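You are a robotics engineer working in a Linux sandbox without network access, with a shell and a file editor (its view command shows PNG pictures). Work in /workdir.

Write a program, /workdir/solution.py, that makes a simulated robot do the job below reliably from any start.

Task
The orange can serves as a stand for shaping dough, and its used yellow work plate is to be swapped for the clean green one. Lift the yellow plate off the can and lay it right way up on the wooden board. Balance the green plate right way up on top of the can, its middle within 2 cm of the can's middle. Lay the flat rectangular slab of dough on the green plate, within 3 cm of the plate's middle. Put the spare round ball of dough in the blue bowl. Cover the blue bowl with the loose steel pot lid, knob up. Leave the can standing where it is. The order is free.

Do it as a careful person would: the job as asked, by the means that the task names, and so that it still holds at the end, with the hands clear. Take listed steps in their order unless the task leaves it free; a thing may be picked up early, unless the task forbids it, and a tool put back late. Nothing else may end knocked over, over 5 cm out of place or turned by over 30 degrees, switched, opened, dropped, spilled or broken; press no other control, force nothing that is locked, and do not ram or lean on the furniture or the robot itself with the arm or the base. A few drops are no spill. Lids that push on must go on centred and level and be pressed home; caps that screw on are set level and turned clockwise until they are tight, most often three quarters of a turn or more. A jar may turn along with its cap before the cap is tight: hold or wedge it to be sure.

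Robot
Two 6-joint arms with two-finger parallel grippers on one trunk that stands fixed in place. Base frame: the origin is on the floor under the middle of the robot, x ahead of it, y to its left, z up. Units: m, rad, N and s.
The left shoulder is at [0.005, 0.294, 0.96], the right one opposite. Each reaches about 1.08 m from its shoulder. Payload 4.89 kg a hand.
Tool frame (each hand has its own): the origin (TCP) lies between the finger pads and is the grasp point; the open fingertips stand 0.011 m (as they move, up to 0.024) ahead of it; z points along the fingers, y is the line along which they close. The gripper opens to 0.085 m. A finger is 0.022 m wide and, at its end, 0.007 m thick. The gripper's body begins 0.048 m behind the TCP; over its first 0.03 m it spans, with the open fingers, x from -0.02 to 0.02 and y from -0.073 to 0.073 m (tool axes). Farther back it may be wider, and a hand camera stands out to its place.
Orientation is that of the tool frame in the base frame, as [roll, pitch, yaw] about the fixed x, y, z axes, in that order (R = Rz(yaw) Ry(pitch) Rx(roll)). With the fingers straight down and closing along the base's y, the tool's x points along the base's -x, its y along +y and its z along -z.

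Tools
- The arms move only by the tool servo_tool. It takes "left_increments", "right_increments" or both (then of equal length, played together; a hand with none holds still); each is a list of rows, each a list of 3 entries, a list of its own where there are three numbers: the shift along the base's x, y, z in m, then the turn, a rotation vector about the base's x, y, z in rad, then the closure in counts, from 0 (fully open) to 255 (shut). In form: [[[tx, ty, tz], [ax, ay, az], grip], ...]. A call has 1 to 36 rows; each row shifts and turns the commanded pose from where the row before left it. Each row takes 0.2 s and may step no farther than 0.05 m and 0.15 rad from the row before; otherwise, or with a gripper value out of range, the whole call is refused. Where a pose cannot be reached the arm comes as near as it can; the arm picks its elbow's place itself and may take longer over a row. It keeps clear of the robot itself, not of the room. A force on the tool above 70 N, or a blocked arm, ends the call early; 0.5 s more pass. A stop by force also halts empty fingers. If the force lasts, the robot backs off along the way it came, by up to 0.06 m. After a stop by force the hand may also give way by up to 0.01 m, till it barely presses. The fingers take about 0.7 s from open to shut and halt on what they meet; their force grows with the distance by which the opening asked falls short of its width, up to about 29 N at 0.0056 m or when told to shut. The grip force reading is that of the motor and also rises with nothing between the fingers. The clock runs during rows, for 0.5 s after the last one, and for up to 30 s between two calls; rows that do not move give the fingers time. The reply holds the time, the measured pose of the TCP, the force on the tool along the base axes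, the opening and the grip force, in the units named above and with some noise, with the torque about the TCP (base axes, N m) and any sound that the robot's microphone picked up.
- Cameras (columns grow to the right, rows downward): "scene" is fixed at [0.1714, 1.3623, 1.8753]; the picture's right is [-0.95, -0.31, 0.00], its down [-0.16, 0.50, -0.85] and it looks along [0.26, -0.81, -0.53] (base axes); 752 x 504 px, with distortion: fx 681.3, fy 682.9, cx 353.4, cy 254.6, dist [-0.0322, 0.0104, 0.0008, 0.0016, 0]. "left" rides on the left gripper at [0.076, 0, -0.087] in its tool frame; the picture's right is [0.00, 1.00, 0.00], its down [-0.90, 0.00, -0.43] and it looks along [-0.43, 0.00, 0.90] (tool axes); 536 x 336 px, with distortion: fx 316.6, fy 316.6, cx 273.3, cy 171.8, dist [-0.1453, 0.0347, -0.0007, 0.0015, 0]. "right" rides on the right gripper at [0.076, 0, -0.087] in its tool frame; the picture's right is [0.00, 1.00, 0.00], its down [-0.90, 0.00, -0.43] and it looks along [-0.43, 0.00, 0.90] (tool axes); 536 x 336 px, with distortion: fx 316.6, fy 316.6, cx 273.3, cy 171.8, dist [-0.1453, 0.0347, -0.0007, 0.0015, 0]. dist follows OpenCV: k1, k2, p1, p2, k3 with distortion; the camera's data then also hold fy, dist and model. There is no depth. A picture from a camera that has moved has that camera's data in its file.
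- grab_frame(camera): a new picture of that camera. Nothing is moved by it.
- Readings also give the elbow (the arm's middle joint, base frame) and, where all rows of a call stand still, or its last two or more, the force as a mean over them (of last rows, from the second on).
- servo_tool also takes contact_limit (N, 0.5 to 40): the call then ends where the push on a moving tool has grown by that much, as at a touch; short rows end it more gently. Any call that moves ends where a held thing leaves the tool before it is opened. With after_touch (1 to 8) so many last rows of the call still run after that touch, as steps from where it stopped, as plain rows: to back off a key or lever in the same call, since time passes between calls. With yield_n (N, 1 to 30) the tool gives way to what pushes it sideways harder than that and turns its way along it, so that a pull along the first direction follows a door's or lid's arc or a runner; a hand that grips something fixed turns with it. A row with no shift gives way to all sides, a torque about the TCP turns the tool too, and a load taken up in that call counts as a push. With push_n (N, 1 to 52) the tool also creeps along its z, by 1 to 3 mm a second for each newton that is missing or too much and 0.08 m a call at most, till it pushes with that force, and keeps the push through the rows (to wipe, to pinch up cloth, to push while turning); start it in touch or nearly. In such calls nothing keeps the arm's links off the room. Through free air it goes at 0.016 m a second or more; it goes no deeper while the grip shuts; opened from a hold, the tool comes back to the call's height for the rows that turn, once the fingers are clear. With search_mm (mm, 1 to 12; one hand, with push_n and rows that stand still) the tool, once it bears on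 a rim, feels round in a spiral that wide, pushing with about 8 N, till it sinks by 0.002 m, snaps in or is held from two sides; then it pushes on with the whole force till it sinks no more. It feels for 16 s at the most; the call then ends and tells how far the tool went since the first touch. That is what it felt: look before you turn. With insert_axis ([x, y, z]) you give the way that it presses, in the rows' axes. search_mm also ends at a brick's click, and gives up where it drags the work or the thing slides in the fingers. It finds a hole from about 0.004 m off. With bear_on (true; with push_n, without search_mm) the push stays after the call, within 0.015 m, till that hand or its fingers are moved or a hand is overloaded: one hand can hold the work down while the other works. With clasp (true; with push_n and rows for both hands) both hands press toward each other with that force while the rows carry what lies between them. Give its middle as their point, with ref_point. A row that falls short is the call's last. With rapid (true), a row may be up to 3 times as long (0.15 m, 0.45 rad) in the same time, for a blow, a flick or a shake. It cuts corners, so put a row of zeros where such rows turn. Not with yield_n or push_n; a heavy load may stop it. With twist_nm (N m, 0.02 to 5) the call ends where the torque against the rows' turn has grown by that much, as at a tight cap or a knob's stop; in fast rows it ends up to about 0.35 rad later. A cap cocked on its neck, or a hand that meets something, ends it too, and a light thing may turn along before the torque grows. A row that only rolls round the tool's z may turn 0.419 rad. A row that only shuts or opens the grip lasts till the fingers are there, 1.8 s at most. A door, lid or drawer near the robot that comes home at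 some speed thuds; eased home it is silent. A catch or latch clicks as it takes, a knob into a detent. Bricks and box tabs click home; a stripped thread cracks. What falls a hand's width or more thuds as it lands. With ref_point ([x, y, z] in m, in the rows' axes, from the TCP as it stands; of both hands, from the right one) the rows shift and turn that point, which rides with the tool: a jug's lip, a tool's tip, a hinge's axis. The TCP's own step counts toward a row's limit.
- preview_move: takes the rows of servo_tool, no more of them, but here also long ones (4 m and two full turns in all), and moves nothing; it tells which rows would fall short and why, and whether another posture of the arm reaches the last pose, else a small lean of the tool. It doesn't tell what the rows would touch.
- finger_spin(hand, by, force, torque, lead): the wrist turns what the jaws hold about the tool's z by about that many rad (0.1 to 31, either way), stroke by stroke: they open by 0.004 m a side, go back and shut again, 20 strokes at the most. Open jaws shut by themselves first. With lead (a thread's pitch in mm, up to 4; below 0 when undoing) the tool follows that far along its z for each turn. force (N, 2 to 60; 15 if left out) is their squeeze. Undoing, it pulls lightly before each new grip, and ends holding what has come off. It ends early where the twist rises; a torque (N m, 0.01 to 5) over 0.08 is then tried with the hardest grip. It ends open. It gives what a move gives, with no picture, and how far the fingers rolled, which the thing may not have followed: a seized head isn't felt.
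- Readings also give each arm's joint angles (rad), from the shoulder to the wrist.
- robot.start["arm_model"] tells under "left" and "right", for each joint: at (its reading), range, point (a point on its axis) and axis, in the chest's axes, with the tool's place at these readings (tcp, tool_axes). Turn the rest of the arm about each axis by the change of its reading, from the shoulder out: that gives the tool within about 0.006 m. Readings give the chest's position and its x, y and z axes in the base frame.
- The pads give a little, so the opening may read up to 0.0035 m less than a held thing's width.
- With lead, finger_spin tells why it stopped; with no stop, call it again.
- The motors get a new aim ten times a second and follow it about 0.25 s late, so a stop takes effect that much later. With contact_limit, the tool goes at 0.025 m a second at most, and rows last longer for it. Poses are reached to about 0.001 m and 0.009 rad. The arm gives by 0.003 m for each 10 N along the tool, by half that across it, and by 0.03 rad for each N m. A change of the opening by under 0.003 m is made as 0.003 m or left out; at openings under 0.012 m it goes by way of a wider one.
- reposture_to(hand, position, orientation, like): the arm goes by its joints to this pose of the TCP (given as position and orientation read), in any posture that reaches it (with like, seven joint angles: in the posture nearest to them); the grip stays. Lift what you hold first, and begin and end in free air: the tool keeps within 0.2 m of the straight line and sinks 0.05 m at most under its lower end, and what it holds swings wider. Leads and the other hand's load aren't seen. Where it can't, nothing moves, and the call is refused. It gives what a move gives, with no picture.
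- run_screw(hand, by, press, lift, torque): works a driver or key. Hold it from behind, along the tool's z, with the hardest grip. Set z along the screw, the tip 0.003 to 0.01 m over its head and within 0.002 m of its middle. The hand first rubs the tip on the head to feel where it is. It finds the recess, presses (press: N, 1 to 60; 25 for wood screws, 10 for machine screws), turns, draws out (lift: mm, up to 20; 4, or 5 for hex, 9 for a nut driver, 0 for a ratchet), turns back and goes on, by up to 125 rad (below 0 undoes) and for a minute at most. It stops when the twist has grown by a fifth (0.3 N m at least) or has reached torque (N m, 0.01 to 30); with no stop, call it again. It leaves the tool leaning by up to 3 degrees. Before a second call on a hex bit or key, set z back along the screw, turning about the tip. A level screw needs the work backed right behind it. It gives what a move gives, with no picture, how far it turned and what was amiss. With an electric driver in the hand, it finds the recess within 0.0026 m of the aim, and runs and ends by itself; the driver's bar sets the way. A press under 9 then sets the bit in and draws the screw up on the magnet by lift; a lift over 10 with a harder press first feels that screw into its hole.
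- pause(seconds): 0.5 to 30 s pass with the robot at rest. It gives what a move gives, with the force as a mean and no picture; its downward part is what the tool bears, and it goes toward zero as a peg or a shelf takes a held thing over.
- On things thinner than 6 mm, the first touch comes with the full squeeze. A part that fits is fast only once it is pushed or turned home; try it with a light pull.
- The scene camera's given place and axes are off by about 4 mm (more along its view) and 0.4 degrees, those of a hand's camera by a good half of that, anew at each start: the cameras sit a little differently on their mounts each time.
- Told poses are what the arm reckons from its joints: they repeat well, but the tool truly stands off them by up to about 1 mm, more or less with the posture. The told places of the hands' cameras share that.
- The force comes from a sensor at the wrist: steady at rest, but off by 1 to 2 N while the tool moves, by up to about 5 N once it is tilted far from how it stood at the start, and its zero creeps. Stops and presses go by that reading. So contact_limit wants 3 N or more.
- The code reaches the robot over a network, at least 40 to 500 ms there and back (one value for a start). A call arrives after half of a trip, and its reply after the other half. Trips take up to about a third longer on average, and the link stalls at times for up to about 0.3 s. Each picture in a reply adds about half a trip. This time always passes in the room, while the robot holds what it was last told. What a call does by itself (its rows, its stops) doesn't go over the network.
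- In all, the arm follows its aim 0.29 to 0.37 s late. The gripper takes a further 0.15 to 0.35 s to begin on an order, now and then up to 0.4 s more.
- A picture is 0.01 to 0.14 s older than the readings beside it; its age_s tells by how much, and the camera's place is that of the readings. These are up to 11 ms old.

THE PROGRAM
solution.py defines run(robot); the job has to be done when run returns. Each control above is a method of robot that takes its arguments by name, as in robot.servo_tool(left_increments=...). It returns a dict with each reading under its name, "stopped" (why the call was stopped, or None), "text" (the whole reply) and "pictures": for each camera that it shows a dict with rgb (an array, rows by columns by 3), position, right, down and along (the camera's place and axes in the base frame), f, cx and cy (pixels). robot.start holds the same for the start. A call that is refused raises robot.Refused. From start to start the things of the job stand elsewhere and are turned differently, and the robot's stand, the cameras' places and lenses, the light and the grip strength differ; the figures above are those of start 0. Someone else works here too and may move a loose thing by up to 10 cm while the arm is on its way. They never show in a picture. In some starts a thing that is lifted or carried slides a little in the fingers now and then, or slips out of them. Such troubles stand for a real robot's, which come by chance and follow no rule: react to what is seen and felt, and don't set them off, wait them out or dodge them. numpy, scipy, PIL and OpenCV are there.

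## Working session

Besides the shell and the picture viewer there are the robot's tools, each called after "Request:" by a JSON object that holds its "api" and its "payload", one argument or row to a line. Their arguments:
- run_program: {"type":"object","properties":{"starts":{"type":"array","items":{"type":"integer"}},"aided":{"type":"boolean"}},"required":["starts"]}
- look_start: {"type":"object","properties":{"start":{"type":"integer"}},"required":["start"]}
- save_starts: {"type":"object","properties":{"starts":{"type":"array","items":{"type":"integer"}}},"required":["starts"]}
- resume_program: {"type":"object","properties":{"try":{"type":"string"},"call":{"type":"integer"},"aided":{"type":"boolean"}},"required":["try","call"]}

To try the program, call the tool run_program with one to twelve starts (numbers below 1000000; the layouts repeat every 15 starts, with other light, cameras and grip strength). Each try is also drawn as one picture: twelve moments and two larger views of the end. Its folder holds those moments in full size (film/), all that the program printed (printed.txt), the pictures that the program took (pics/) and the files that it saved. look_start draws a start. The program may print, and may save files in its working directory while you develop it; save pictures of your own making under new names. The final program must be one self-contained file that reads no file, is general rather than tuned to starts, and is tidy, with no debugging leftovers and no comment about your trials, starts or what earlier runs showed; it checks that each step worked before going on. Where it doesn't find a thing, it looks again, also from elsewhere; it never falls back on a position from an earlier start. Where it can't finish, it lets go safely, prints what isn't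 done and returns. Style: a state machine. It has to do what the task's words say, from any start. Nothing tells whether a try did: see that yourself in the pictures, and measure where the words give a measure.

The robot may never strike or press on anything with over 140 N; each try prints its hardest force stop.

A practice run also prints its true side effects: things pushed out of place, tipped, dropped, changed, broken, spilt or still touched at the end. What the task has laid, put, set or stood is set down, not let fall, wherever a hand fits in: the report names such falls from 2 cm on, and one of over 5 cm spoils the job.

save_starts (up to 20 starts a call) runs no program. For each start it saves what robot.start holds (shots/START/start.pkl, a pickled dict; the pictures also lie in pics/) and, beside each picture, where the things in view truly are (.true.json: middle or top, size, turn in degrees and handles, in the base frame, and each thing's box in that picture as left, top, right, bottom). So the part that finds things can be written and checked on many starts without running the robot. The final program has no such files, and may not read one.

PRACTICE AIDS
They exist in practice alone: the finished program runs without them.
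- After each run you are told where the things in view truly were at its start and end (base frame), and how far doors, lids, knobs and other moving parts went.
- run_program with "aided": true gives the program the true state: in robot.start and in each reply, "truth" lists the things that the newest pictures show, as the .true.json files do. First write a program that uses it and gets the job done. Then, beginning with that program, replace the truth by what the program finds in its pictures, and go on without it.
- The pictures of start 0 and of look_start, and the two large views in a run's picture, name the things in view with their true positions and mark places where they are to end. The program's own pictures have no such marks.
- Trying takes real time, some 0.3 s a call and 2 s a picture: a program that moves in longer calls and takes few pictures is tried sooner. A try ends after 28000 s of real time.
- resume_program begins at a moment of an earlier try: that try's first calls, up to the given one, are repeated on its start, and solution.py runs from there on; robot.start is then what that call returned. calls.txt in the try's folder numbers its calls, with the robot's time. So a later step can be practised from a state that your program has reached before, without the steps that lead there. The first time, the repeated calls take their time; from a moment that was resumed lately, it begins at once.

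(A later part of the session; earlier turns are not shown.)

Request:
{"api": "run_program", "payload": {
  "starts": [0,1,3],
  "aided": true
}}

```text
start 0: the program ran to its end; ended at 519 s after 223 calls; force stops 0; side effects: dough ball broken; dough slab broken; picture: runs/004_start0/film.png
truly, at the start (base frame, m): fruit plate middle [0.63, 0.03, 1.026], turned -90.0 degrees; wooden board middle [0.561, 0.227, 0.908], turned -95.0 degrees; bread plate middle [0.6, -0.2, 0.964], turned -90.0 degrees; peach can middle [0.63, 0.03, 0.957], turned -90.0 degrees; dough slab middle [0.753, -0.23, 0.909], turned 95.0 degrees; dough ball middle [0.807, -0.077, 0.917], turned -91.0 degrees; soup bowl middle [0.6, -0.2, 0.931], turned -90.0 degrees; pot lid middle [0.795, 0.09, 0.922], turned -90.0 degrees; strainer middle [0.65, -0.373, 1.291], turned -90.0 degrees; silicone pot grip middle [0.4, -0.493, 1.051], turned -90.0 degrees; silicone pot grip middle [0.4, -0.576, 1.051], turned -90.0 degrees; microwave door middle [0.378, -0.636, 1.391], turned to 0.0 degrees (shut 0.0, open 100.0); tea strainer middle [0.82, -0.385, 1.279], turned -90.0 degrees; spatula middle [0.883, 0.236, 1.039], turned -126.0 degrees
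truly, at the end (base frame, m): fruit plate middle [0.57, 0.212, 0.927], turned -90.0 degrees; wooden board middle [0.561, 0.227, 0.908], turned -95.0 degrees; bread plate middle [0.629, 0.032, 1.026], turned -101.0 degrees; peach can middle [0.63, 0.03, 0.957], turned -90.0 degrees; dough slab middle [0.757, -0.231, 0.909], turned 96.0 degrees; soup bowl middle [0.6, -0.2, 0.931], turned -90.0 degrees; pot lid middle [0.6, -0.201, 0.984], turned -169.0 degrees; oven function knob middle [0.441, -0.528, 1.18], turned to 0.0 degrees (shut 0.0, open 120.0); strainer middle [0.65, -0.373, 1.291], turned -90.0 degrees; silicone pot grip middle [0.4, -0.493, 1.051], turned -90.0 degrees; silicone pot grip middle [0.4, -0.576, 1.051], turned -90.0 degrees
truly, parts that move: microwave door turns from 0 (shut) to 100 (open) degrees: 0 at the start, 0 to 0 on the way, 0 at the end; oven function knob turns from 0 (shut) to 120 (open) degrees: 0 at the start, 0 to 0 on the way, 0 at the end; utensil unit top drawer slides from 0 (shut) to 430 (open) mm: 0 at the start, 0 to 0 on the way, 0 at the end; front right gas knob turns from 0 (shut) to 180 (open) degrees: 0 at the start, 0 to 0 on the way, 0 at the end; oven door turns from 0 (shut) to 88 (open) degrees: -0 at the start, -0 to -0 on the way, -0 at the end; utensil unit second drawer slides from 0 (shut) to 430 (open) mm: 0 at the start, 0 to 0 on the way, 0 at the end
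.0004 0.0002] None
  closed w 0.0359 ff 23.1 F [-3.4, -0.4, 7.2] None
STATE lift ('ball', 'left') 455.2
    held ball true-expected [ 0.0018  0.0007 -0.0048] tilt 67 exp 0 w 0.0243 ff 18.9
STATE carry ('ball', 'left') 456.7
  travel left [ 0.6   -0.2    0.957] err [0.0001 0.0006 0.0003] legs [(33, 0.0103), (39, 0.0206), (5, 0.0231)] None
  place score 0.0023 p [ 0.6    -0.2     0.9325] z [ 0.  0. -1.]
    held ball true-expected [ 0.0019  0.0004 -0.0048] tilt 74 exp 7 w 0.0181 ff 29.2
    held ball true-expected [ 0.0019  0.0004 -0.0048] tilt 74 exp 7 w 0.0181 ff 29.2
STATE set_down ('ball', 'left') 465.2
  down err [ 0.0004 -0.0004  0.0002] F [-0.4, 0.0, 1.3] w 0.0181 stopped in row 9 (left hand): the force on the tool changed by as much as was asked; the commanded pose now lies on the row's line, as far along as the tool got
    MOVED ball [ 0.6   -0.198  0.905] -> [ 0.609 -0.198  0.898] yaw -163.0 tilt 57
STATE choose ('ball', 'left') 472.4
STATE reach ('lid', 'left') 472.4
  travel left [0.766 0.049 1.074] err [0.0002 0.0002 0.0002] legs [(22, 0.0286), (36, 0.0233), (3, 0.0226)] None
  travel left [0.8   0.084 1.003] err [-0.0007 -0.0001  0.    ] legs [(36, 0.0193), (12, 0.0183)] None
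  plan lid left score 0.0147 w 0.055 p [0.7962 0.0886 0.9531] z [-0.08  0.1  -0.99] y [0.77 0.64 0.  ]
STATE grasp ('lid', 'left') 484.7
  at grasp err [ 0.     -0.0003 -0.0004] None
  closed w 0.0375 ff 28.7 F [0.9, -0.3, 0.4] None
STATE lift ('lid', 'left') 489.9
    held lid true-expected [-0.     -0.0002  0.001 ] tilt 0 exp 0 w 0.0375 ff 28.7
STATE carry ('lid', 'left') 491.5
    rrt 48
  travel left [ 0.599 -0.201  1.036] err [ 0.     -0.0008 -0.0005] legs [(8, 0.0131), (12, 0.0111), (10, 0.0105), (6, 0.0126), (60, 0.0196), (24, 0.0263)] None
  place score 0.0128 p [ 0.5989 -0.2015  1.0106] z [ 0.08  0.1  -0.99]
    held lid true-expected [ 0.     -0.0002 -0.001 ] tilt 1 exp 0 w 0.0375 ff 28.9
    held lid true-expected [ 0.     -0.0002 -0.001 ] tilt 1 exp 0 w 0.0375 ff 28.9
STATE set_down ('lid', 'left') 504.7
  down err [ 0.0001 -0.0004  0.0055] F [0.5, -0.5, -0.5] w 0.0375 stopped in row 8 (left hand): the force on the tool changed by as much as was asked; the commanded pose now lies on the row's line, as far along as the tool got
STATE choose ('lid', 'left') 511.4
STATE finish ('lid', 'left') 511.4
    rrt 29
  travel left [0.343 0.332 1.284] err [-0.0006 -0.0002 -0.0001] legs [(182, 0.0403), (44, 0.0799)] None
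Not done: lay the slab of dough on the green plate.

start 1: the program ran to its end; ended at 626 s after 269 calls; force stops 0; side effects: dough ball broken; dough slab broken; picture: runs/004_start1/film.png
truly, at the start (base frame, m): fruit plate middle [0.68, 0.03, 1.026], turned -90.0 degrees; wooden board middle [0.635, 0.242, 0.908], turned -82.0 degrees; bread plate middle [0.65, -0.2, 0.964], turned -90.0 degrees; peach can middle [0.68, 0.03, 0.957], turned -90.0 degrees; dough slab middle [0.728, -0.066, 0.909], turned -166.0 degrees; dough ball middle [0.857, -0.077, 0.917], turned -91.0 degrees; soup bowl middle [0.65, -0.2, 0.931], turned -90.0 degrees; pot lid middle [0.845, 0.09, 0.922], turned -90.0 degrees; wooden spoon middle [0.947, -0.148, 1.05], turned -162.0 degrees; spatula middle [0.933, 0.236, 1.039], turned -126.0 degrees; spatula middle [0.942, 0.295, 1.027], turned -141.0 degrees
truly, at the end (base frame, m): fruit plate middle [0.639, 0.243, 0.927], turned -72.0 degrees; wooden board middle [0.635, 0.242, 0.908], turned -82.0 degrees; bread plate middle [0.679, 0.03, 1.026], turned -87.0 degrees; peach can middle [0.68, 0.03, 0.957], turned -90.0 degrees; dough slab middle [0.654, -0.071, 0.909], turned -178.0 degrees; dough ball middle [0.86, -0.076, 0.917], turned -94.0 degrees; soup bowl middle [0.65, -0.2, 0.931], turned -90.0 degrees; pot lid middle [0.845, 0.09, 0.922], turned -90.0 degrees; oven function knob middle [0.491, -0.528, 1.18], turned to 0.0 degrees (shut 0.0, open 120.0); silicone pot grip middle [0.45, -0.493, 1.051], turned -90.0 degrees; strainer middle [0.7, -0.373, 1.291], turned -90.0 degrees; silicone pot grip middle [0.45, -0.576, 1.051], turned -90.0 degrees
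truly, parts that move: oven function knob turns from 0 (shut) to 120 (open) degrees: 0 at the start, 0 to 0 on the way, 0 at the end; utensil unit top drawer slides from 0 (shut) to 430 (open) mm: 0 at the start, 0 to 0 on the way, 0 at the end; front right gas knob turns from 0 (shut) to 180 (open) degrees: 0 at the start, 0 to 0 on the way, 0 at the end; microwave door turns from 0 (shut) to 100 (open) degrees: 0 at the start, 0 to 0 on the way, 0 at the end; oven door turns from 0 (shut) to 88 (open) degrees: -0 at the start, -0 to -0 on the way, -0 at the end
002 -0.0004  0.0008] legs [(194, 0.0185), (41, 0.0713)] None
STATE choose ('ball', 'left') 506.9
STATE reach ('ball', 'left') 506.9
    rrt 9
  travel left [ 0.814 -0.052  1.074] err [-0.0003  0.0007  0.0006] legs [(185, 0.0183), (35, 0.0226)] None
  travel left [ 0.843 -0.074  0.975] err [-0.0004  0.      0.0003] legs [(19, 0.0214)] None
  plan ball left score 0.0047 w 0.072 p [ 0.8564 -0.074   0.9267] z [ 0.26 -0.   -0.97] y [-0. -1.  0.]
STATE grasp ('ball', 'left') 526.0
  at grasp err [ 0.0002 -0.0001  0.0001] None
  closed w 0.0192 ff 33.4 F [1.0, 0.3, 3.3] None
grasp: the fingers did not close on the ball
STATE recover ('ball', 'left') 532.8
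STATE survey ('ball', 'left') 537.5
    rrt 29
  travel left [0.348 0.336 1.287] err [-0.0004  0.0001  0.0001] legs [(195, 0.0178), (41, 0.0713)] None
STATE choose ('ball', 'left') 547.1
STATE reach ('ball', 'left') 547.1
    rrt 9
  travel left [ 0.814 -0.053  1.074] err [-0.0005  0.0002  0.    ] legs [(187, 0.0181), (35, 0.0225)] None
  travel left [ 0.843 -0.075  0.975] err [ 0.0013  0.     -0.0001] legs [(19, 0.0218)] None
  plan ball left score 0.0047 w 0.072 p [ 0.8564 -0.075   0.9267] z [ 0.26 -0.   -0.97] y [-0. -1.  0.]
STATE grasp ('ball', 'left') 566.1
  at grasp err [0.0003 0.0004 0.0004] None
  closed w 0.0192 ff 33.8 F [0.8, 0.3, 1.7] None
grasp: the fingers did not close on the ball
STATE recover ('ball', 'left') 571.7
STATE survey ('ball', 'left') 576.4
    rrt 29
  travel left [0.348 0.336 1.287] err [ 0.     -0.0002  0.0003] legs [(196, 0.0192), (41, 0.0713)] None
STATE choose ('ball', 'left') 585.8
STATE reach ('ball', 'left') 585.8
    rrt 9
  travel left [ 0.814 -0.053  1.074] err [-0.0001  0.0013 -0.0008] legs [(186, 0.018), (35, 0.0225)] None
  travel left [ 0.843 -0.075  0.975] err [-0.0002 -0.0005  0.0005] legs [(19, 0.0215)] None
  plan ball left score 0.0047 w 0.072 p [ 0.8564 -0.075   0.9267] z [ 0.26 -0.   -0.97] y [-0. -1.  0.]
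STATE grasp ('ball', 'left') 604.8
  at grasp err [0.0005 0.0001 0.0008] None
  closed w 0.0188 ff 33.7 F [0.3, 0.9, 2.8] None
grasp: the fingers did not close on the ball
STATE recover ('ball', 'left') 610.6
STATE survey ('ball', 'left') 615.2
    rrt 29
  travel left [0.348 0.336 1.287] err [0.     0.0006 0.0002] legs [(194, 0.0194), (41, 0.0713)] None
STATE choose ('ball', 'left') 624.7
STATE finish ('ball', 'left') 624.7
Not done: lay the slab of dough on the green plate.
Not done: put the ball of dough in the bowl.
Not done: cover the bowl with the lid.

start 3: the program ran to its end; ended at 469 s after 200 calls; force stops 0; side effects: dough ball broken; dough slab broken; picture: runs/004_start3/film.png
truly, at the start (base frame, m): fruit plate middle [0.68, -0.02, 1.026], turned -90.0 degrees; wooden board middle [0.66, 0.2, 0.908], turned 0.0 degrees; bread plate middle [0.65, -0.25, 0.964], turned -90.0 degrees; peach can middle [0.68, -0.02, 0.957], turned -90.0 degrees; dough slab middle [0.695, -0.127, 0.909], turned -8.0 degrees; dough ball middle [0.857, -0.127, 0.917], turned -91.0 degrees; soup bowl middle [0.65, -0.25, 0.931], turned -90.0 degrees; pot lid middle [0.845, 0.04, 0.922], turned -90.0 degrees; strainer middle [0.7, -0.423, 1.291], turned -90.0 degrees; silicone pot grip middle [0.45, -0.542, 1.051], turned -90.0 degrees; silicone pot grip middle [0.45, -0.626, 1.051], turned -90.0 degrees; tea strainer middle [0.87, -0.434, 1.279], turned -90.0 degrees; microwave door middle [0.428, -0.686, 1.391], turned to 0.0 degrees (shut 0.0, open 100.0)
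truly, at the end (base frame, m): fruit plate middle [0.66, 0.199, 0.927], turned -72.0 degrees; wooden board middle [0.66, 0.2, 0.908], turned 0.0 degrees; bread plate middle [0.679, -0.02, 1.026], turned -86.0 degrees; peach can middle [0.68, -0.02, 0.957], turned -90.0 degrees; dough slab middle [0.777, -0.099, 0.909], turned -15.0 degrees; soup bowl middle [0.65, -0.25, 0.931], turned -90.0 degrees; pot lid middle [0.65, -0.25, 0.984], turned -107.0 degrees; oven function knob middle [0.491, -0.577, 1.18], turned to 0.0 degrees (shut 0.0, open 120.0); silicone pot grip middle [0.45, -0.542, 1.051], turned -90.0 degrees; strainer middle [0.7, -0.423, 1.291], turned -90.0 degrees
truly, parts that move: microwave door turns from 0 (shut) to 100 (open) degrees: 0 at the start, 0 to 0 on the way, 0 at the end; oven function knob turns from 0 (shut) to 120 (open) degrees: 0 at the start, 0 to 0 on the way, 0 at the end; utensil unit top drawer slides from 0 (shut) to 430 (open) mm: 0 at the start, 0 to 0 on the way, 0 at the end; front right gas knob turns from 0 (shut) to 180 (open) degrees: 0 at the start, 0 to 0 on the way, 0 at the end; oven door turns from 0 (shut) to 88 (open) degrees: -0 at the start, -0 to -0 on the way, -0 at the end; utensil unit second drawer slides from 0 (shut) to 430 (open) mm: 0 at the start, 0 to 0 on the way, 0 at the end; kettle whistle turns from 0 (shut) to 70 (open) degrees: -0 at the start, -0 to -0 on the way, -0 at the end
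[ 0.0022  0.0002 -0.0036] tilt 13 exp 0 w 0.0267 ff 21.1
STATE carry ('ball', 'left') 386.7
  travel left [ 0.65  -0.26   0.959] err [ 0.0001 -0.0007  0.0003] legs [(30, 0.017), (43, 0.0213), (5, 0.0228)] None
  place score 0.0016 p [ 0.6496 -0.2599  0.9344] z [-0.   -0.21 -0.98]
    held ball true-expected [ 0.0013 -0.0003 -0.0039] tilt 26 exp 26 w 0.0205 ff 21.4
    held ball true-expected [ 0.0013 -0.0003 -0.0039] tilt 26 exp 26 w 0.0205 ff 21.4
STATE set_down ('ball', 'left') 394.2
  down err [ 0.0001 -0.0001  0.0057] F [0.0, 0.0, -1.0] w 0.0205 stopped in row 7 (left hand): the force on the tool changed by as much as was asked; the commanded pose now lies on the row's line, as far along as the tool got
    MOVED ball [ 0.643 -0.265  0.915] -> [ 0.646 -0.266  0.906] yaw -92.0 tilt 15
STATE choose ('ball', 'left') 400.9
STATE reach ('lid', 'right') 400.9
    rrt 29
  travel left [0.344 0.332 1.29 ] err [-0.0007  0.      0.0001] legs [(185, 0.0319), (47, 0.0718)] None
  travel right [0.798 0.    1.07 ] err [-0.0006  0.0002  0.0001] legs [(174, 0.0203)] None
  travel right [0.829 0.046 1.001] err [-0.0001  0.     -0.0001] legs [(8, 0.0181), (173, 0.0177), (8, 0.0155)] None
  plan lid right score 0.0132 w 0.055 p [0.8415 0.0413 0.9528] z [ 0.24 -0.09 -0.97] y [-0.34 -0.94  0.  ]
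STATE grasp ('lid', 'right') 432.5
  at grasp err [ 0.0001 -0.0001  0.0006] None
  closed w 0.0381 ff 23.7 F [-0.9, 0.1, 0.5] None
STATE lift ('lid', 'right') 437.6
    held lid true-expected [-0.0005  0.     -0.0005] tilt 0 exp 0 w 0.0381 ff 24.1
STATE carry ('lid', 'right') 439.1
    rrt 9
  travel right [ 0.647 -0.248  1.035] err [ 0.0003  0.0002 -0.0004] legs [(17, 0.003), (8, 0.0119), (16, 0.0119), (10, 0.0184), (8, 0.0137), (21, 0.0189), (62, 0.0191), (12, 0.0262)] None
  place score 0.0125 p [ 0.6471 -0.2478  1.0103] z [ 0.21 -0.16 -0.97]
    held lid true-expected [-0.0004  0.0001 -0.0002] tilt 1 exp 1 w 0.0381 ff 24.2
    held lid true-expected [-0.0004  0.0001 -0.0002] tilt 1 exp 1 w 0.0381 ff 24.2
STATE set_down ('lid', 'right') 455.5
  down err [0.0002 0.0003 0.0041] F [-0.8, -0.1, -0.6] w 0.0381 stopped in row 8 (right hand): the force on the tool changed by as much as was asked; the commanded pose now lies on the row's line, as far along as the tool got
STATE choose ('lid', 'right') 462.1
STATE finish ('lid', 'right') 462.1
  travel right [ 0.346 -0.212  1.274] err [-0.0001  0.0005 -0.0002] legs [(112, 0.0288)] None
Not done: lay the slab of dough on the green plate.
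```

```bash
cd /workdir; for r in 0 1 3; do echo == $r; grep -v -E "^STATE (choose|survey|recover|reach|lift|grasp|carry|set_down)|travel|rrt" runs/004_start$r/printed.txt | cut -c1-170 | head -42; done
```

```text
== 0
  plan yellow left score 0.0116 w 0.026 p [0.5413 0.0144 1.0369] z [ 0.91  0.16 -0.38] y [0.38 0.07 0.92]
  at grasp err [-0.0003  0.0009 -0.0006] None
  closed w 0.0032 ff 24.5 F [0.4, -0.8, 2.7] None
    held yellow true-expected [ 0.0005 -0.0035  0.0014] tilt 5 exp 0 w 0.0027 ff 24.4
  place score 0.0090 p [0.4788 0.1929 0.9449] z [ 0.83  0.35 -0.43]
    held yellow true-expected [ 0.0093 -0.015  -0.0021] tilt 2 exp 3 w 0.0032 ff 24.8
    held yellow true-expected [ 0.0083 -0.015  -0.0021] tilt 2 exp 3 w 0.0032 ff 24.8
  down err [-0.0004 -0.0006 -0.0031] F [-0.1, -1.0, -1.0] w 0.0027 stopped in row 9 (left hand): the force on the tool changed by as much as was asked; the commanded pose
    MOVED yellow [0.561 0.226 0.916] -> [0.57  0.212 0.916] yaw -90.0 tilt 0
  plan green left score 0.0038 w 0.026 p [ 0.5216 -0.2549  0.9772] z [ 0.76  0.53 -0.38] y [0.31 0.22 0.92]
  at grasp err [-0.0002  0.0004 -0.0008] None
  closed w 0.0027 ff 24.8 F [0.7, -2.3, 2.4] None
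    held green true-expected [-0.0023  0.0017  0.0001] tilt 5 exp 1 w 0.0032 ff 25.1
  no route left [ 0.572 -0.046  1.064] [0.0106 0.0155]
  place score 0.0116 p [ 0.5415 -0.0067  1.0392] z [ 0.85  0.35 -0.38]
    held green true-expected [-0.0015  0.0014  0.0002] tilt 5 exp 0 w 0.0032 ff 24.4
    held green true-expected [-0.0015  0.0014  0.0002] tilt 5 exp 0 w 0.0032 ff 24.4
  down err [ 0.0003 -0.0003  0.0018] F [-0.6, -1.8, -1.1] w 0.0027 stopped in row 9 (left hand): the force on the tool changed by as much as was asked; the commanded pose
    MOVED green [0.63  0.03  1.017] -> [0.629 0.032 1.014] yaw -101.0 tilt 0
  plan slab left score 0.0079 w 0.070 p [ 0.7525 -0.2239  0.9266] z [ 0.03 -0.38 -0.92] y [1.   0.09 0.  ]
  at grasp err [-0.0003 -0.0007  0.0004] None
  closed w 0.0227 ff 27.6 F [0.0, 0.2, -1.0] None
grasp: the fingers did not close on the slab
  plan slab left score 0.0079 w 0.070 p [ 0.7525 -0.2249  0.9266] z [ 0.03 -0.38 -0.92] y [1.   0.09 0.  ]
  at grasp err [0.0001 0.     0.0004] None
  closed w 0.0184 ff 28.9 F [-0.8, 1.5, 0.5] None
grasp: the fingers did not close on the slab
  plan slab left score 0.0079 w 0.070 p [ 0.7535 -0.2249  0.9266] z [ 0.03 -0.38 -0.92] y [1.   0.09 0.  ]
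  at grasp err [0.0001 0.0006 0.0004] None
  closed w 0.0184 ff 28.4 F [-0.4, -0.7, -0.1] None
grasp: the fingers did not close on the slab
  plan slab left score 0.0079 w 0.070 p [ 0.7535 -0.2249  0.9266] z [ 0.03 -0.38 -0.92] y [1.   0.09 0.  ]
  at grasp err [ 0.0008 -0.0008  0.0009] None
  closed w 0.0184 ff 29.1 F [0.0, 1.4, 0.9] None
grasp: the fingers did not close on the slab
  plan slab left score 0.0079 w 0.070 p [ 0.7544 -0.2249  0.9266] z [ 0.04 -0.38 -0.92] y [0.99 0.1  0.  ]
  at grasp err [ 0.0004 -0.0007 -0.0004] None
  closed w 0.0184 ff 28.3 F [0.3, 0.0, -0.5] None
grasp: the fingers did not close on the slab
  plan slab left score 0.0079 w 0.070 p [ 0.7554 -0.2249  0.9266] z [ 0.04 -0.38 -0.92] y [0.99 0.1  0.  ]
  at grasp err [ 0.0002 -0.0001  0.0004] None
  closed w 0.0184 ff 28.8 F [-0.2, 0.7, 0.7] None
== 1
  plan yellow left score 0.0127 w 0.026 p [0.5913 0.0144 1.0369] z [ 0.91  0.16 -0.38] y [-0.38 -0.07 -0.92]
  at grasp err [-0.0002 -0.0004 -0.0004] None
  closed w 0.0028 ff 29.3 F [2.9, 3.7, 5.3] None
    held yellow true-expected [ 0.0005 -0.0025  0.0017] tilt 5 exp 0 w 0.0028 ff 29.9
  place score 0.0091 p [0.5579 0.1975 0.9449] z [ 0.78  0.45 -0.43]
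    held yellow true-expected [ 0.0049  0.0014 -0.0019] tilt 5 exp 3 w 0.0032 ff 28.8
    held yellow true-expected [ 0.0049  0.0014 -0.0019] tilt 5 exp 3 w 0.0032 ff 28.8
  down err [-0.0008 -0.0006  0.0013] F [2.7, 3.0, -0.6] w 0.0028 stopped in row 9 (left hand): the force on the tool changed by as much as was asked; the commanded pose n
    MOVED yellow [0.634 0.241 0.92 ] -> [0.639 0.243 0.916] yaw -72.0 tilt 0
  plan slab right score 0.0090 w 0.070 p [ 0.7534 -0.0597  0.9261] z [-0.25 -0.06 -0.97] y [-0.24  0.97  0.  ]
  at grasp err [0.0003 0.0007 0.0003] None
  closed w 0.0183 ff 25.5 F [0.2, -0.4, 3.5] None
grasp: the fingers did not close on the slab
  plan slab right score 0.0075 w 0.061 p [ 0.7514 -0.0597  0.9261] z [-0.25 -0.06 -0.97] y [-0.24  0.97  0.  ]
  at grasp err [-0.0009 -0.     -0.0002] None
  closed w 0.0183 ff 34.1 F [-0.5, -0.5, 2.4] None
grasp: the fingers did not close on the slab
  plan slab right score 0.0075 w 0.061 p [ 0.7514 -0.0597  0.9261] z [-0.25 -0.06 -0.97] y [-0.24  0.97  0.  ]
  at grasp err [-0.0007 -0.0005 -0.0005] None
  closed w 0.0183 ff 33.1 F [-0.2, -0.8, 1.1] None
grasp: the fingers did not close on the slab
  plan slab right score 0.0075 w 0.061 p [ 0.7504 -0.0597  0.9261] z [-0.25 -0.06 -0.97] y [-0.24  0.97  0.  ]
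  at grasp err [0.0002 0.0005 0.0003] None
  closed w 0.0183 ff 33.9 F [0.1, -0.4, 1.0] None
grasp: the fingers did not close on the slab
  plan slab right score 0.0075 w 0.061 p [ 0.7504 -0.0597  0.9261] z [-0.25 -0.06 -0.97] y [-0.24  0.97  0.  ]
    MOVED slab [ 0.725 -0.066  0.9  ] -> [ 0.653 -0.066  0.9  ] yaw -168.0 tilt 0
reach: no way to take the slab
  plan green right score 0.0038 w 0.026 p [ 0.5716 -0.2549  0.9772] z [ 0.76  0.53 -0.38] y [0.31 0.22 0.92]
  at grasp err [-0.      0.0009  0.    ] None
  closed w 0.0028 ff 29.7 F [2.4, -1.6, 4.2] None
    held green true-expected [-0.0018  0.0004 -0.0005] tilt 5 exp 0 w 0.0028 ff 29.3
  place score 0.0127 p [ 0.604  -0.0283  1.0392] z [ 0.73  0.56 -0.38]
    held green true-expected [-0.0005 -0.0004 -0.0013] tilt 5 exp 0 w 0.0032 ff 30.0
    held green true-expected [-0.0005 -0.0004 -0.0013] tilt 5 exp 0 w 0.0032 ff 30.0
  down err [-0.0005  0.      0.0026] F [2.9, -0.1, -0.5] w 0.0028 stopped in row 9 (right hand): the force on the tool changed by as much as was asked; the commanded pose
    MOVED green [0.68  0.03  1.018] -> [0.679 0.03  1.014] yaw -87.0 tilt 0
  plan slab left score -0.0062 w 0.070 p [ 0.6216 -0.0704  0.9308] z [ 0.62 -0.01 -0.79] y [-0.12  0.99 -0.11]
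  at grasp err [ 0.0003  0.0003 -0.    ] None
  closed w 0.0183 ff 33.7 F [0.3, 1.2, 4.2] None
grasp: the fingers did not close on the slab
    MOVED slab [ 0.653 -0.066  0.9  ] -> [ 0.654 -0.069  0.901] yaw -173.0 tilt 6
== 3
  plan yellow left score 0.0110 w 0.026 p [ 0.5885 -0.0361  1.038 ] z [ 0.91  0.16 -0.38] y [0.38 0.07 0.92]
  at grasp err [-0.0001 -0.0005 -0.0006] None
  closed w 0.0032 ff 19.3 F [0.2, 0.7, 1.6] None
    held yellow true-expected [-0.0006 -0.002  -0.0016] tilt 5 exp 0 w 0.0032 ff 19.4
  no route left [0.614 0.121 0.971] [0.017  0.0181]
  place score 0.0091 p [0.5819 0.1549 0.9532] z [ 0.76  0.44 -0.48]
    held yellow true-expected [ 0.0004 -0.0026 -0.0013] tilt 7 exp 6 w 0.0032 ff 19.4
    held yellow true-expected [ 0.0004 -0.0026 -0.0013] tilt 7 exp 6 w 0.0032 ff 19.4
  down err [-0.     -0.0005 -0.0022] F [1.2, 1.0, -2.0] w 0.0027 stopped in row 9 (left hand): the force on the tool changed by as much as was asked; the commanded pose n
    MOVED yellow [0.66  0.2   0.919] -> [0.66  0.199 0.916] yaw -72.0 tilt 0
  plan green right score 0.0038 w 0.026 p [ 0.5716 -0.3049  0.9772] z [ 0.76  0.53 -0.38] y [0.31 0.22 0.92]
  at grasp err [-0.0003 -0.0001  0.    ] None
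  closed w 0.0027 ff 19.2 F [1.1, -1.8, 2.7] None
    held green true-expected [-0.0009  0.0018 -0.001 ] tilt 5 exp 0 w 0.0032 ff 19.7
  place score 0.0129 p [ 0.604  -0.0783  1.0392] z [ 0.73  0.56 -0.38]
    held green true-expected [-0.0011  0.0018 -0.0017] tilt 5 exp 0 w 0.0032 ff 19.2
    held green true-expected [-0.0011  0.0018 -0.0017] tilt 5 exp 0 w 0.0032 ff 19.2
  down err [-0.0005  0.      0.0032] F [1.4, -0.9, -0.5] w 0.0027 stopped in row 8 (right hand): the force on the tool changed by as much as was asked; the commanded pose
    MOVED green [ 0.679 -0.02   1.018] -> [ 0.679 -0.02   1.014] yaw -86.0 tilt 0
  plan slab right score -0.0051 w 0.070 p [ 0.7227 -0.132   0.9289] z [-0.37  0.12 -0.92] y [-0.17 -0.98 -0.06]
  at grasp err [ 0.001   0.0006 -0.0005] None
    MOVED slab [ 0.695 -0.127  0.9  ] -> [ 0.78 -0.1   0.9 ] yaw -11.0 tilt 0
  closed w 0.0 ff 17.9 F [0.3, 1.2, 0.4] None
grasp: the fingers did not close on the slab
  plan slab right score 0.0070 w 0.070 p [ 0.7946 -0.104   0.9284] z [-0.24  0.12 -0.96] y [-0.21 -0.98 -0.07]
  at grasp err [-0.0005 -0.0001 -0.0006] None
  closed w 0.0275 ff 18.4 F [0.7, 0.8, 3.0] None
grasp: the fingers did not close on the slab
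  plan slab right score 0.0070 w 0.070 p [ 0.7936 -0.1042  0.9284] z [-0.24  0.12 -0.96] y [-0.23 -0.97 -0.07]
  at grasp err [0.001  0.0009 0.0001] None
  closed w 0.0189 ff 23.7 F [-1.2, 1.2, 3.4] None
grasp: the fingers did not close on the slab
  plan slab right score 0.0070 w 0.070 p [ 0.7935 -0.1035  0.9284] z [-0.24  0.13 -0.96] y [-0.24 -0.97 -0.07]
  at grasp err [-0.0003 -0.0001  0.0006] None
  closed w 0.0184 ff 24.1 F [-1.4, 1.1, 2.2] None
grasp: the fingers did not close on the slab
  plan slab right score 0.0070 w 0.070 p [ 0.7924 -0.1027  0.9284] z [-0.23  0.13 -0.96] y [-0.26 -0.96 -0.07]
  at grasp err [ 0.0007 -0.0006  0.0003] None
  closed w 0.0184 ff 23.3 F [0.4, 0.8, 2.1] None
grasp: the fingers did not close on the slab
  plan slab right score 0.0071 w 0.070 p [ 0.7926 -0.1019  0.9261] z [-0.25  0.07 -0.97] y [-0.26 -0.97  0.  ]
  at grasp err [-0.0002 -0.0001  0.0006] None
```

```bash
cd /workdir; grep -n -i -E "ball|close" runs/003_start0/printed.txt | cut -c1-220 | head -30; sed -n 1,51p dev/ex2.py | grep -n -i -E "ball|close|grip" | cut -c1-250
```

```text
26:    dough ball {'centre': [0.807, -0.077, 0.917], 'yaw': -91.0, 'tilt': 13, 'foot_top_z': [0.89, 0.943]}
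28:    dough ball {'centre': [0.807, -0.077, 0.917], 'yaw': -91.0, 'tilt': 13, 'foot_top_z': [0.89, 0.943]}
30:    dough ball {'centre': [0.807, -0.077, 0.917], 'yaw': -91.0, 'tilt': 13, 'foot_top_z': [0.89, 0.943]}
33:    dough ball {'centre': [0.807, -0.077, 0.917], 'yaw': -91.0, 'tilt': 13, 'foot_top_z': [0.89, 0.943]}
36:    dough ball {'centre': [0.807, -0.077, 0.917], 'yaw': -91.0, 'tilt': 13, 'foot_top_z': [0.89, 0.943]}
39:    dough ball {'centre': [0.807, -0.078, 0.917], 'yaw': -91.0, 'tilt': 13, 'foot_top_z': [0.89, 0.943]}
42:    dough ball {'centre': [0.807, -0.079, 0.917], 'yaw': -92.0, 'tilt': 13, 'foot_top_z': [0.89, 0.943]}
45:    dough ball {'centre': [0.807, -0.08, 0.917], 'yaw': -95.0, 'tilt': 14, 'foot_top_z': [0.89, 0.944]}
48:    dough ball {'centre': [0.807, -0.08, 0.917], 'yaw': -96.0, 'tilt': 15, 'foot_top_z': [0.89, 0.944]}
51:    dough ball {'centre': [0.805, -0.081, 0.918], 'yaw': -99.0, 'tilt': 17, 'foot_top_z': [0.889, 0.947]}
53:    dough ball {'centre': [0.806, -0.081, 1.011], 'yaw': -99.0, 'tilt': 18, 'foot_top_z': [0.982, 1.04]}
55:    dough ball {'centre': [0.682, -0.147, 1.012], 'yaw': -109.0, 'tilt': 17, 'foot_top_z': [0.984, 1.04]}
59:    dough ball {'centre': [0.643, -0.165, 0.98], 'yaw': -112.0, 'tilt': 17, 'foot_top_z': [0.953, 1.008]}
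62:    dough ball {'centre': [0.64, -0.165, 0.976], 'yaw': -112.0, 'tilt': 13, 'foot_top_z': [0.952, 1.001]}
65:    dough ball {'centre': [0.588, -0.199, 0.921], 'yaw': -28.0, 'tilt': 165, 'foot_top_z': [0.895, 0.947]}
10:    b.go(h,rim,R,step=0.015); b.grip(h,255,4); b.tell('bread plate','soup bowl')
14:    b.grip(h,200,3); p,_=b.pose(h); b.go(h,p-0.05*R[:,2],R,step=0.012); b.snap(h); b.tell('bread plate','peach can')
16:    # ball
17:    ball=np.array([0.807,-0.077,0.917])
21:    b.go(h,ball+[0,-0.02,0.12],R); b.snap(h); b.tell('dough ball')
22:    b.go(h,ball+[0,0,0.06],R); b.snap(h); b.tell('dough ball')
23:    b.go(h,ball+[0,0,0.005],R,step=0.01); b.snap(h); b.snap('scene'); b.tell('dough ball')
25:        r=b.grip(h,cnt(w),3); print(w,cnt(w)); b.tell('dough ball')
28:    b.go(h,ball+[0,0,0.1],R,step=0.02,wait=3); b.snap(h); b.snap('scene'); b.tell('dough ball')
30:    b.go(h,bowl+[0,0,1.02],R,wait=2); b.snap(h); b.tell('dough ball','soup bowl')
31:    b.go(h,bowl+[0,0,0.95],R,step=0.02); b.go(h,bowl+[0,0,0.92],R,step=0.005,contact_limit=3); b.snap(h); b.tell('dough ball','soup bowl')
32:    b.grip(h,b.g[h]-30,3); b.tell('dough ball','soup bowl')
33:    b.go(h,bowl+[0,0,1.05],R,step=0.02); b.snap(h); b.tell('dough ball','soup bowl')
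40:        r=b.grip(h,cnt(w),3); print(w,cnt(w)); b.tell('dough slab')
45:    b.grip(h,b.g[h]-30,3); b.go(h,can+[0,0,1.12],R,step=0.02); b.snap(h); b.tell('dough slab','bread plate')
```

```bash
cd /workdir; sed -n 22,100p runs/003_start0/printed.txt | cut -c1-200; sed -n 24,27p dev/ex2.py; ls runs/004_start1/pics | head -5; grep -n MOVED runs/004_start*/printed.txt | cut -c1-150 | grep -v -E "yellow|green"
```

```text
right t 64.8 p [0.4796, -0.1008, 1.1492] want [ 0.48 -0.1   1.15] F [3.0, 1.5, 0.3] M [-0.02, 0.21, -0.25] w 0.0181 ff 0.2 stop None pics []
right t 68.8 p [0.5497, -0.1495, 1.1501] want [ 0.55 -0.15  1.15] F [-0.2, 0.7, 0.4] M [-0.1, -0.02, 0.01] w 0.0853 ff 0.1 stop None pics []
right t 70.5 p [0.7009, -0.1704, 1.0999] want [ 0.7  -0.17  1.1 ] F [1.0, 0.4, 0.9] M [-0.04, 0.15, -0.02] w 0.0853 ff 0.1 stop None pics []
right t 72.1 p [0.8068, -0.0969, 1.037] want [ 0.807 -0.097  1.037] F [0.5, 0.1, 0.7] M [-0.01, 0.06, 0.02] w 0.0853 ff 0.0 stop None pics []
    dough ball {'centre': [0.807, -0.077, 0.917], 'yaw': -91.0, 'tilt': 13, 'foot_top_z': [0.89, 0.943]}
right t 73.4 p [0.8064, -0.0766, 0.9772] want [ 0.807 -0.077  0.977] F [0.5, 0.7, 1.1] M [-0.1, 0.1, 0.0] w 0.0853 ff 0.1 stop None pics []
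    dough ball {'centre': [0.807, -0.077, 0.917], 'yaw': -91.0, 'tilt': 13, 'foot_top_z': [0.89, 0.943]}
right t 75.5 p [0.8069, -0.0776, 0.9222] want [ 0.807 -0.077  0.922] F [0.3, 0.7, 0.9] M [-0.09, 0.04, -0.01] w 0.0853 ff 0.1 stop None pics []
    dough ball {'centre': [0.807, -0.077, 0.917], 'yaw': -91.0, 'tilt': 13, 'foot_top_z': [0.89, 0.943]}
right t 77.8 p [0.807, -0.0776, 0.9225] want None F [0.8, 0.6, 1.0] M [-0.08, 0.13, 0.01] w 0.0659 ff 0.0 stop None pics []
0.066 58
    dough ball {'centre': [0.807, -0.077, 0.917], 'yaw': -91.0, 'tilt': 13, 'foot_top_z': [0.89, 0.943]}
right t 79.5 p [0.807, -0.0776, 0.9225] want None F [0.4, 0.7, 1.0] M [-0.09, 0.08, 0.0] w 0.0621 ff 0.0 stop None pics []
0.062 70
    dough ball {'centre': [0.807, -0.077, 0.917], 'yaw': -91.0, 'tilt': 13, 'foot_top_z': [0.89, 0.943]}
right t 81.3 p [0.807, -0.0776, 0.9225] want None F [0.3, 0.6, 1.0] M [-0.08, 0.07, 0.01] w 0.0581 ff 0.0 stop None pics []
0.058 82
    dough ball {'centre': [0.807, -0.078, 0.917], 'yaw': -91.0, 'tilt': 13, 'foot_top_z': [0.89, 0.943]}
right t 82.8 p [0.807, -0.0776, 0.9225] want None F [0.5, 1.1, 1.1] M [-0.12, 0.1, 0.0] w 0.0543 ff 0.4 stop None pics []
0.054 94
    dough ball {'centre': [0.807, -0.079, 0.917], 'yaw': -92.0, 'tilt': 13, 'foot_top_z': [0.89, 0.943]}
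right t 84.8 p [0.807, -0.0775, 0.9226] want None F [0.5, 0.8, 1.1] M [-0.14, 0.07, 0.0] w 0.0505 ff 0.3 stop stopped in row 3 (right hand): the held thing left the tool; the commanded pose is now the
0.05 106
    dough ball {'centre': [0.807, -0.08, 0.917], 'yaw': -95.0, 'tilt': 14, 'foot_top_z': [0.89, 0.944]}
right t 86.6 p [0.807, -0.0771, 0.9231] want None F [0.2, 1.2, 3.3] M [-0.1, 0.06, -0.01] w 0.0467 ff 2.2 stop None pics []
0.046 117
    dough ball {'centre': [0.807, -0.08, 0.917], 'yaw': -96.0, 'tilt': 15, 'foot_top_z': [0.89, 0.944]}
right t 88.7 p [0.8068, -0.0775, 0.923] want None F [-0.1, -0.3, 2.5] M [-0.05, 0.07, 0.0] w 0.0464 ff 12.4 stop stopped in row 3 (right hand): the held thing left the tool; the commanded pose is now 
0.042 129
    dough ball {'centre': [0.805, -0.081, 0.918], 'yaw': -99.0, 'tilt': 17, 'foot_top_z': [0.889, 0.947]}
right t 91.1 p [0.8069, -0.0777, 1.017] want [ 0.807 -0.077  1.017] F [0.5, 0.3, -0.5] M [-0.04, 0.08, 0.0] w 0.0408 ff 4.1 stop None pics []
    dough ball {'centre': [0.806, -0.081, 1.011], 'yaw': -99.0, 'tilt': 18, 'foot_top_z': [0.982, 1.04]}
right t 93.1 p [0.6838, -0.1435, 1.018] want [ 0.6  -0.2   1.02] F [0.5, 0.4, -0.4] M [-0.06, 0.06, 0.0] w 0.0408 ff 3.4 stop stopped in row 6 (right hand): the arm was blocked (forearm on something o
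    dough ball {'centre': [0.682, -0.147, 1.012], 'yaw': -109.0, 'tilt': 17, 'foot_top_z': [0.984, 1.04]}
    soup bowl {'centre': [0.6, -0.2, 0.931], 'yaw': -90.0, 'tilt': 0, 'foot_top_z': [0.9, 0.961]}
right t 94.7 p [0.6535, -0.1552, 0.9971] want [ 0.6  -0.2   0.95] F [0.7, 0.5, 0.0] M [-0.05, 0.1, 0.0] w 0.0408 ff 3.5 stop stopped in row 5 (right hand): the arm was blocked (forearm on something ou
right t 96.5 p [0.6445, -0.1619, 0.984] want [ 0.6  -0.2   0.92] F [-0.1, 0.5, -0.6] M [-0.07, -0.01, 0.0] w 0.0405 ff 3.2 stop stopped in row 6 (right hand): the force on the tool changed by as much 
    dough ball {'centre': [0.643, -0.165, 0.98], 'yaw': -112.0, 'tilt': 17, 'foot_top_z': [0.953, 1.008]}
    soup bowl {'centre': [0.6, -0.2, 0.931], 'yaw': -90.0, 'tilt': 0, 'foot_top_z': [0.9, 0.961]}
right t 98.3 p [0.6457, -0.1625, 0.9842] want None F [0.0, -0.2, 0.3] M [-0.04, 0.0, 0.0] w 0.0524 ff 0.5 stop None pics []
    dough ball {'centre': [0.64, -0.165, 0.976], 'yaw': -112.0, 'tilt': 13, 'foot_top_z': [0.952, 1.001]}
    soup bowl {'centre': [0.6, -0.2, 0.931], 'yaw': -90.0, 'tilt': 0, 'foot_top_z': [0.9, 0.961]}
right t 100.3 p [0.6269, -0.1565, 0.998] want [ 0.6  -0.2   1.05] F [0.5, -0.2, 0.5] M [0.03, 0.07, 0.01] w 0.0521 ff 0.1 stop stopped in row 4 (right hand): the arm was blocked (forearm on something 
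    dough ball {'centre': [0.588, -0.199, 0.921], 'yaw': -28.0, 'tilt': 165, 'foot_top_z': [0.895, 0.947]}
    soup bowl {'centre': [0.6, -0.2, 0.931], 'yaw': -90.0, 'tilt': 0, 'foot_top_z': [0.9, 0.961]}
right t 102.8 p [0.6503, -0.1548, 1.0047] want [ 0.753 -0.23   1.029] F [0.1, 0.3, -0.1] M [-0.03, 0.0, 0.01] w 0.0791 ff 0.1 stop stopped in row 6 (right hand): the arm was blocked (forearm on someth
    dough slab {'centre': [0.753, -0.23, 0.909], 'yaw': 95.0, 'tilt': 0, 'foot_top_z': [0.9, 0.918]}
right t 104.9 p [0.6545, -0.1454, 1.0032] want [ 0.753 -0.23   0.969] F [0.4, -0.6, 0.4] M [0.08, 0.06, 0.0] w 0.0791 ff 0.0 stop stopped in row 3 (right hand): the arm was blocked (forearm on somethi
right t 107.4 p [0.6671, -0.1421, 0.9929] want [ 0.753 -0.23   0.925] F [0.8, -0.2, 0.1] M [0.02, 0.12, -0.01] w 0.0791 ff 0.1 stop stopped in row 5 (right hand): the arm was blocked (forearm on somet
right t 109.3 p [0.6671, -0.142, 0.9929] want None F [0.4, -0.1, 0.2] M [0.02, 0.06, 0.0] w 0.0621 ff 0.0 stop None pics []
0.062 70
    dough slab {'centre': [0.753, -0.23, 0.909], 'yaw': 95.0, 'tilt': 0, 'foot_top_z': [0.9, 0.918]}
right t 110.8 p [0.6671, -0.142, 0.993] want None F [0.5, -0.1, 0.1] M [0.02, 0.07, 0.0] w 0.0581 ff 0.0 stop None pics []
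0.058 82
    dough slab {'centre': [0.753, -0.23, 0.909], 'yaw': 95.0, 'tilt': 0, 'foot_top_z': [0.9, 0.918]}
right t 112.4 p [0.6671, -0.142, 0.9929] want None F [0.5, -0.3, 0.6] M [0.04, 0.08, 0.01] w 0.054 ff 0.0 stop None pics []
0.054 94
    dough slab {'centre': [0.753, -0.23, 0.909], 'yaw': 95.0, 'tilt': 0, 'foot_top_z': [0.9, 0.918]}
right t 114.1 p [0.6671, -0.142, 0.993] want None F [0.5, 0.2, 0.5] M [-0.03, 0.08, 0.0] w 0.05 ff 0.2 stop None pics []
0.05 106
    dough slab {'centre': [0.753, -0.23, 0.909], 'yaw': 95.0, 'tilt': 0, 'foot_top_z': [0.9, 0.918]}
right t 115.6 p [0.6671, -0.142, 0.993] want None F [0.3, 0.0, 0.2] M [0.0, 0.04, 0.0] w 0.0459 ff 0.1 stop None pics []
0.046 117
    dough slab {'centre': [0.753, -0.23, 0.909], 'yaw': 95.0, 'tilt': 0, 'foot_top_z': [0.9, 0.918]}
right t 117.2 p [0.6671, -0.142, 0.9929] want None F [0.6, -0.4, 0.6] M [0.06, 0.08, 0.0] w 0.0421 ff 0.1 stop None pics []
0.042 129
    dough slab {'centre': [0.753, -0.23, 0.909], 'yaw': 95.0, 'tilt': 0, 'foot_top_z': [0.9, 0.918]}
right t 118.9 p [0.6671, -0.142, 0.9929] want None F [0.6, -0.3, 0.4] M [0.05, 0.09, 0.01] w 0.0381 ff 0.0 stop None pics []
0.038 141
    dough slab {'centre': [0.753, -0.23, 0.909], 'yaw': 95.0, 'tilt': 0, 'foot_top_z': [0.9, 0.918]}
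right t 121.0 p [0.6751, -0.1377, 1.0081] want [ 0.753 -0.23   1.079] F [0.2, -0.3, 0.9] M [0.05, 0.02, 0.02] w 0.0381 ff 0.0 stop stopped in row 4 (right hand): the arm was blocked (forearm on someth
    dough slab {'centre': [0.753, -0.23, 0.909], 'yaw': 95.0, 'tilt': 0, 'foot_top_z': [0.9, 0.918]}
right t 123.7 p [0.6292, 0.03, 1.0802] want [0.63 0.03 1.08] F [0.2, -0.1, 0.2] M [0.02, 0.02, -0.01] w 0.0381 ff 0.1 stop None pics []
    dough slab {'centre': [0.753, -0.23, 0.909], 'yaw': 95.0, 'tilt': 0, 'foot_top_z': [0.9, 0.918]}
    bread plate {'centre': [0.594, 0.204, 0.943], 'yaw': -96.0, 'tilt': 11, 'foot_top_z': [0.912, 0.974]}
right t 126.7 p [0.6305, 0.0301, 1.0376] want [0.63 0.03 1.03] F [0.8, 0.5, 1.7] M [-0.07, 0.05, 0.01] w 0.0381 ff 0.0 stop stopped in row 11 (right hand): the force on the tool changed by as much as 
    dough slab {'centre': [0.753, -0.23, 0.909], 'yaw': 95.0, 'tilt': 0, 'foot_top_z': [0.9, 0.918]}
    bread plate {'centre': [0.594, 0.204, 0.943], 'yaw': -96.0, 'tilt': 11, 'foot_top_z': [0.912, 0.974]}
right t 128.6 p [0.6304, 0.0301, 1.0376] want None F [0.3, 0.3, 1.1] M [-0.05, 0.05, 0.0] w 0.0481 ff 0.0 stop None pics []
    for w in [0.066,0.062,0.058,0.054,0.050,0.046,0.042,0.038]:
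        r=b.grip(h,cnt(w),3); print(w,cnt(w)); b.tell('dough ball')
        if r[h+'_finger_force']>4: break
    b.snap(h)
000_left.json
000_left.png
000_right.json
000_right.png
000_scene.json
runs/004_start0/printed.txt:151:    MOVED ball [ 0.807 -0.077  0.9  ] -> [ 0.804 -0.079  0.902] yaw -105.0 tilt 21
runs/004_start0/printed.txt:155:    MOVED ball [ 0.804 -0.079  0.902] -> [ 0.804 -0.084  0.899] yaw -106.0 tilt 10
runs/004_start0/printed.txt:167:    MOVED ball [ 0.804 -0.084  0.899] -> [ 0.804 -0.086  0.902] yaw -109.0 tilt 22
runs/004_start0/printed.txt:171:    MOVED ball [ 0.804 -0.086  0.902] -> [ 0.808 -0.107  0.893] yaw -132.0 tilt 68
runs/004_start0/printed.txt:190:    MOVED ball [ 0.6   -0.198  0.905] -> [ 0.609 -0.198  0.898] yaw -163.0 tilt 57
runs/004_start1/printed.txt:80:    MOVED slab [ 0.725 -0.066  0.9  ] -> [ 0.653 -0.066  0.9  ] yaw -168.0 tilt 0
runs/004_start1/printed.txt:117:    MOVED slab [ 0.653 -0.066  0.9  ] -> [ 0.654 -0.069  0.901] yaw -173.0 tilt 6
runs/004_start3/printed.txt:52:    MOVED slab [ 0.695 -0.127  0.9  ] -> [ 0.78 -0.1   0.9 ] yaw -11.0 tilt 0
runs/004_start3/printed.txt:156:    MOVED ball [ 0.643 -0.265  0.915] -> [ 0.646 -0.266  0.906] yaw -92.0 tilt 15
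```

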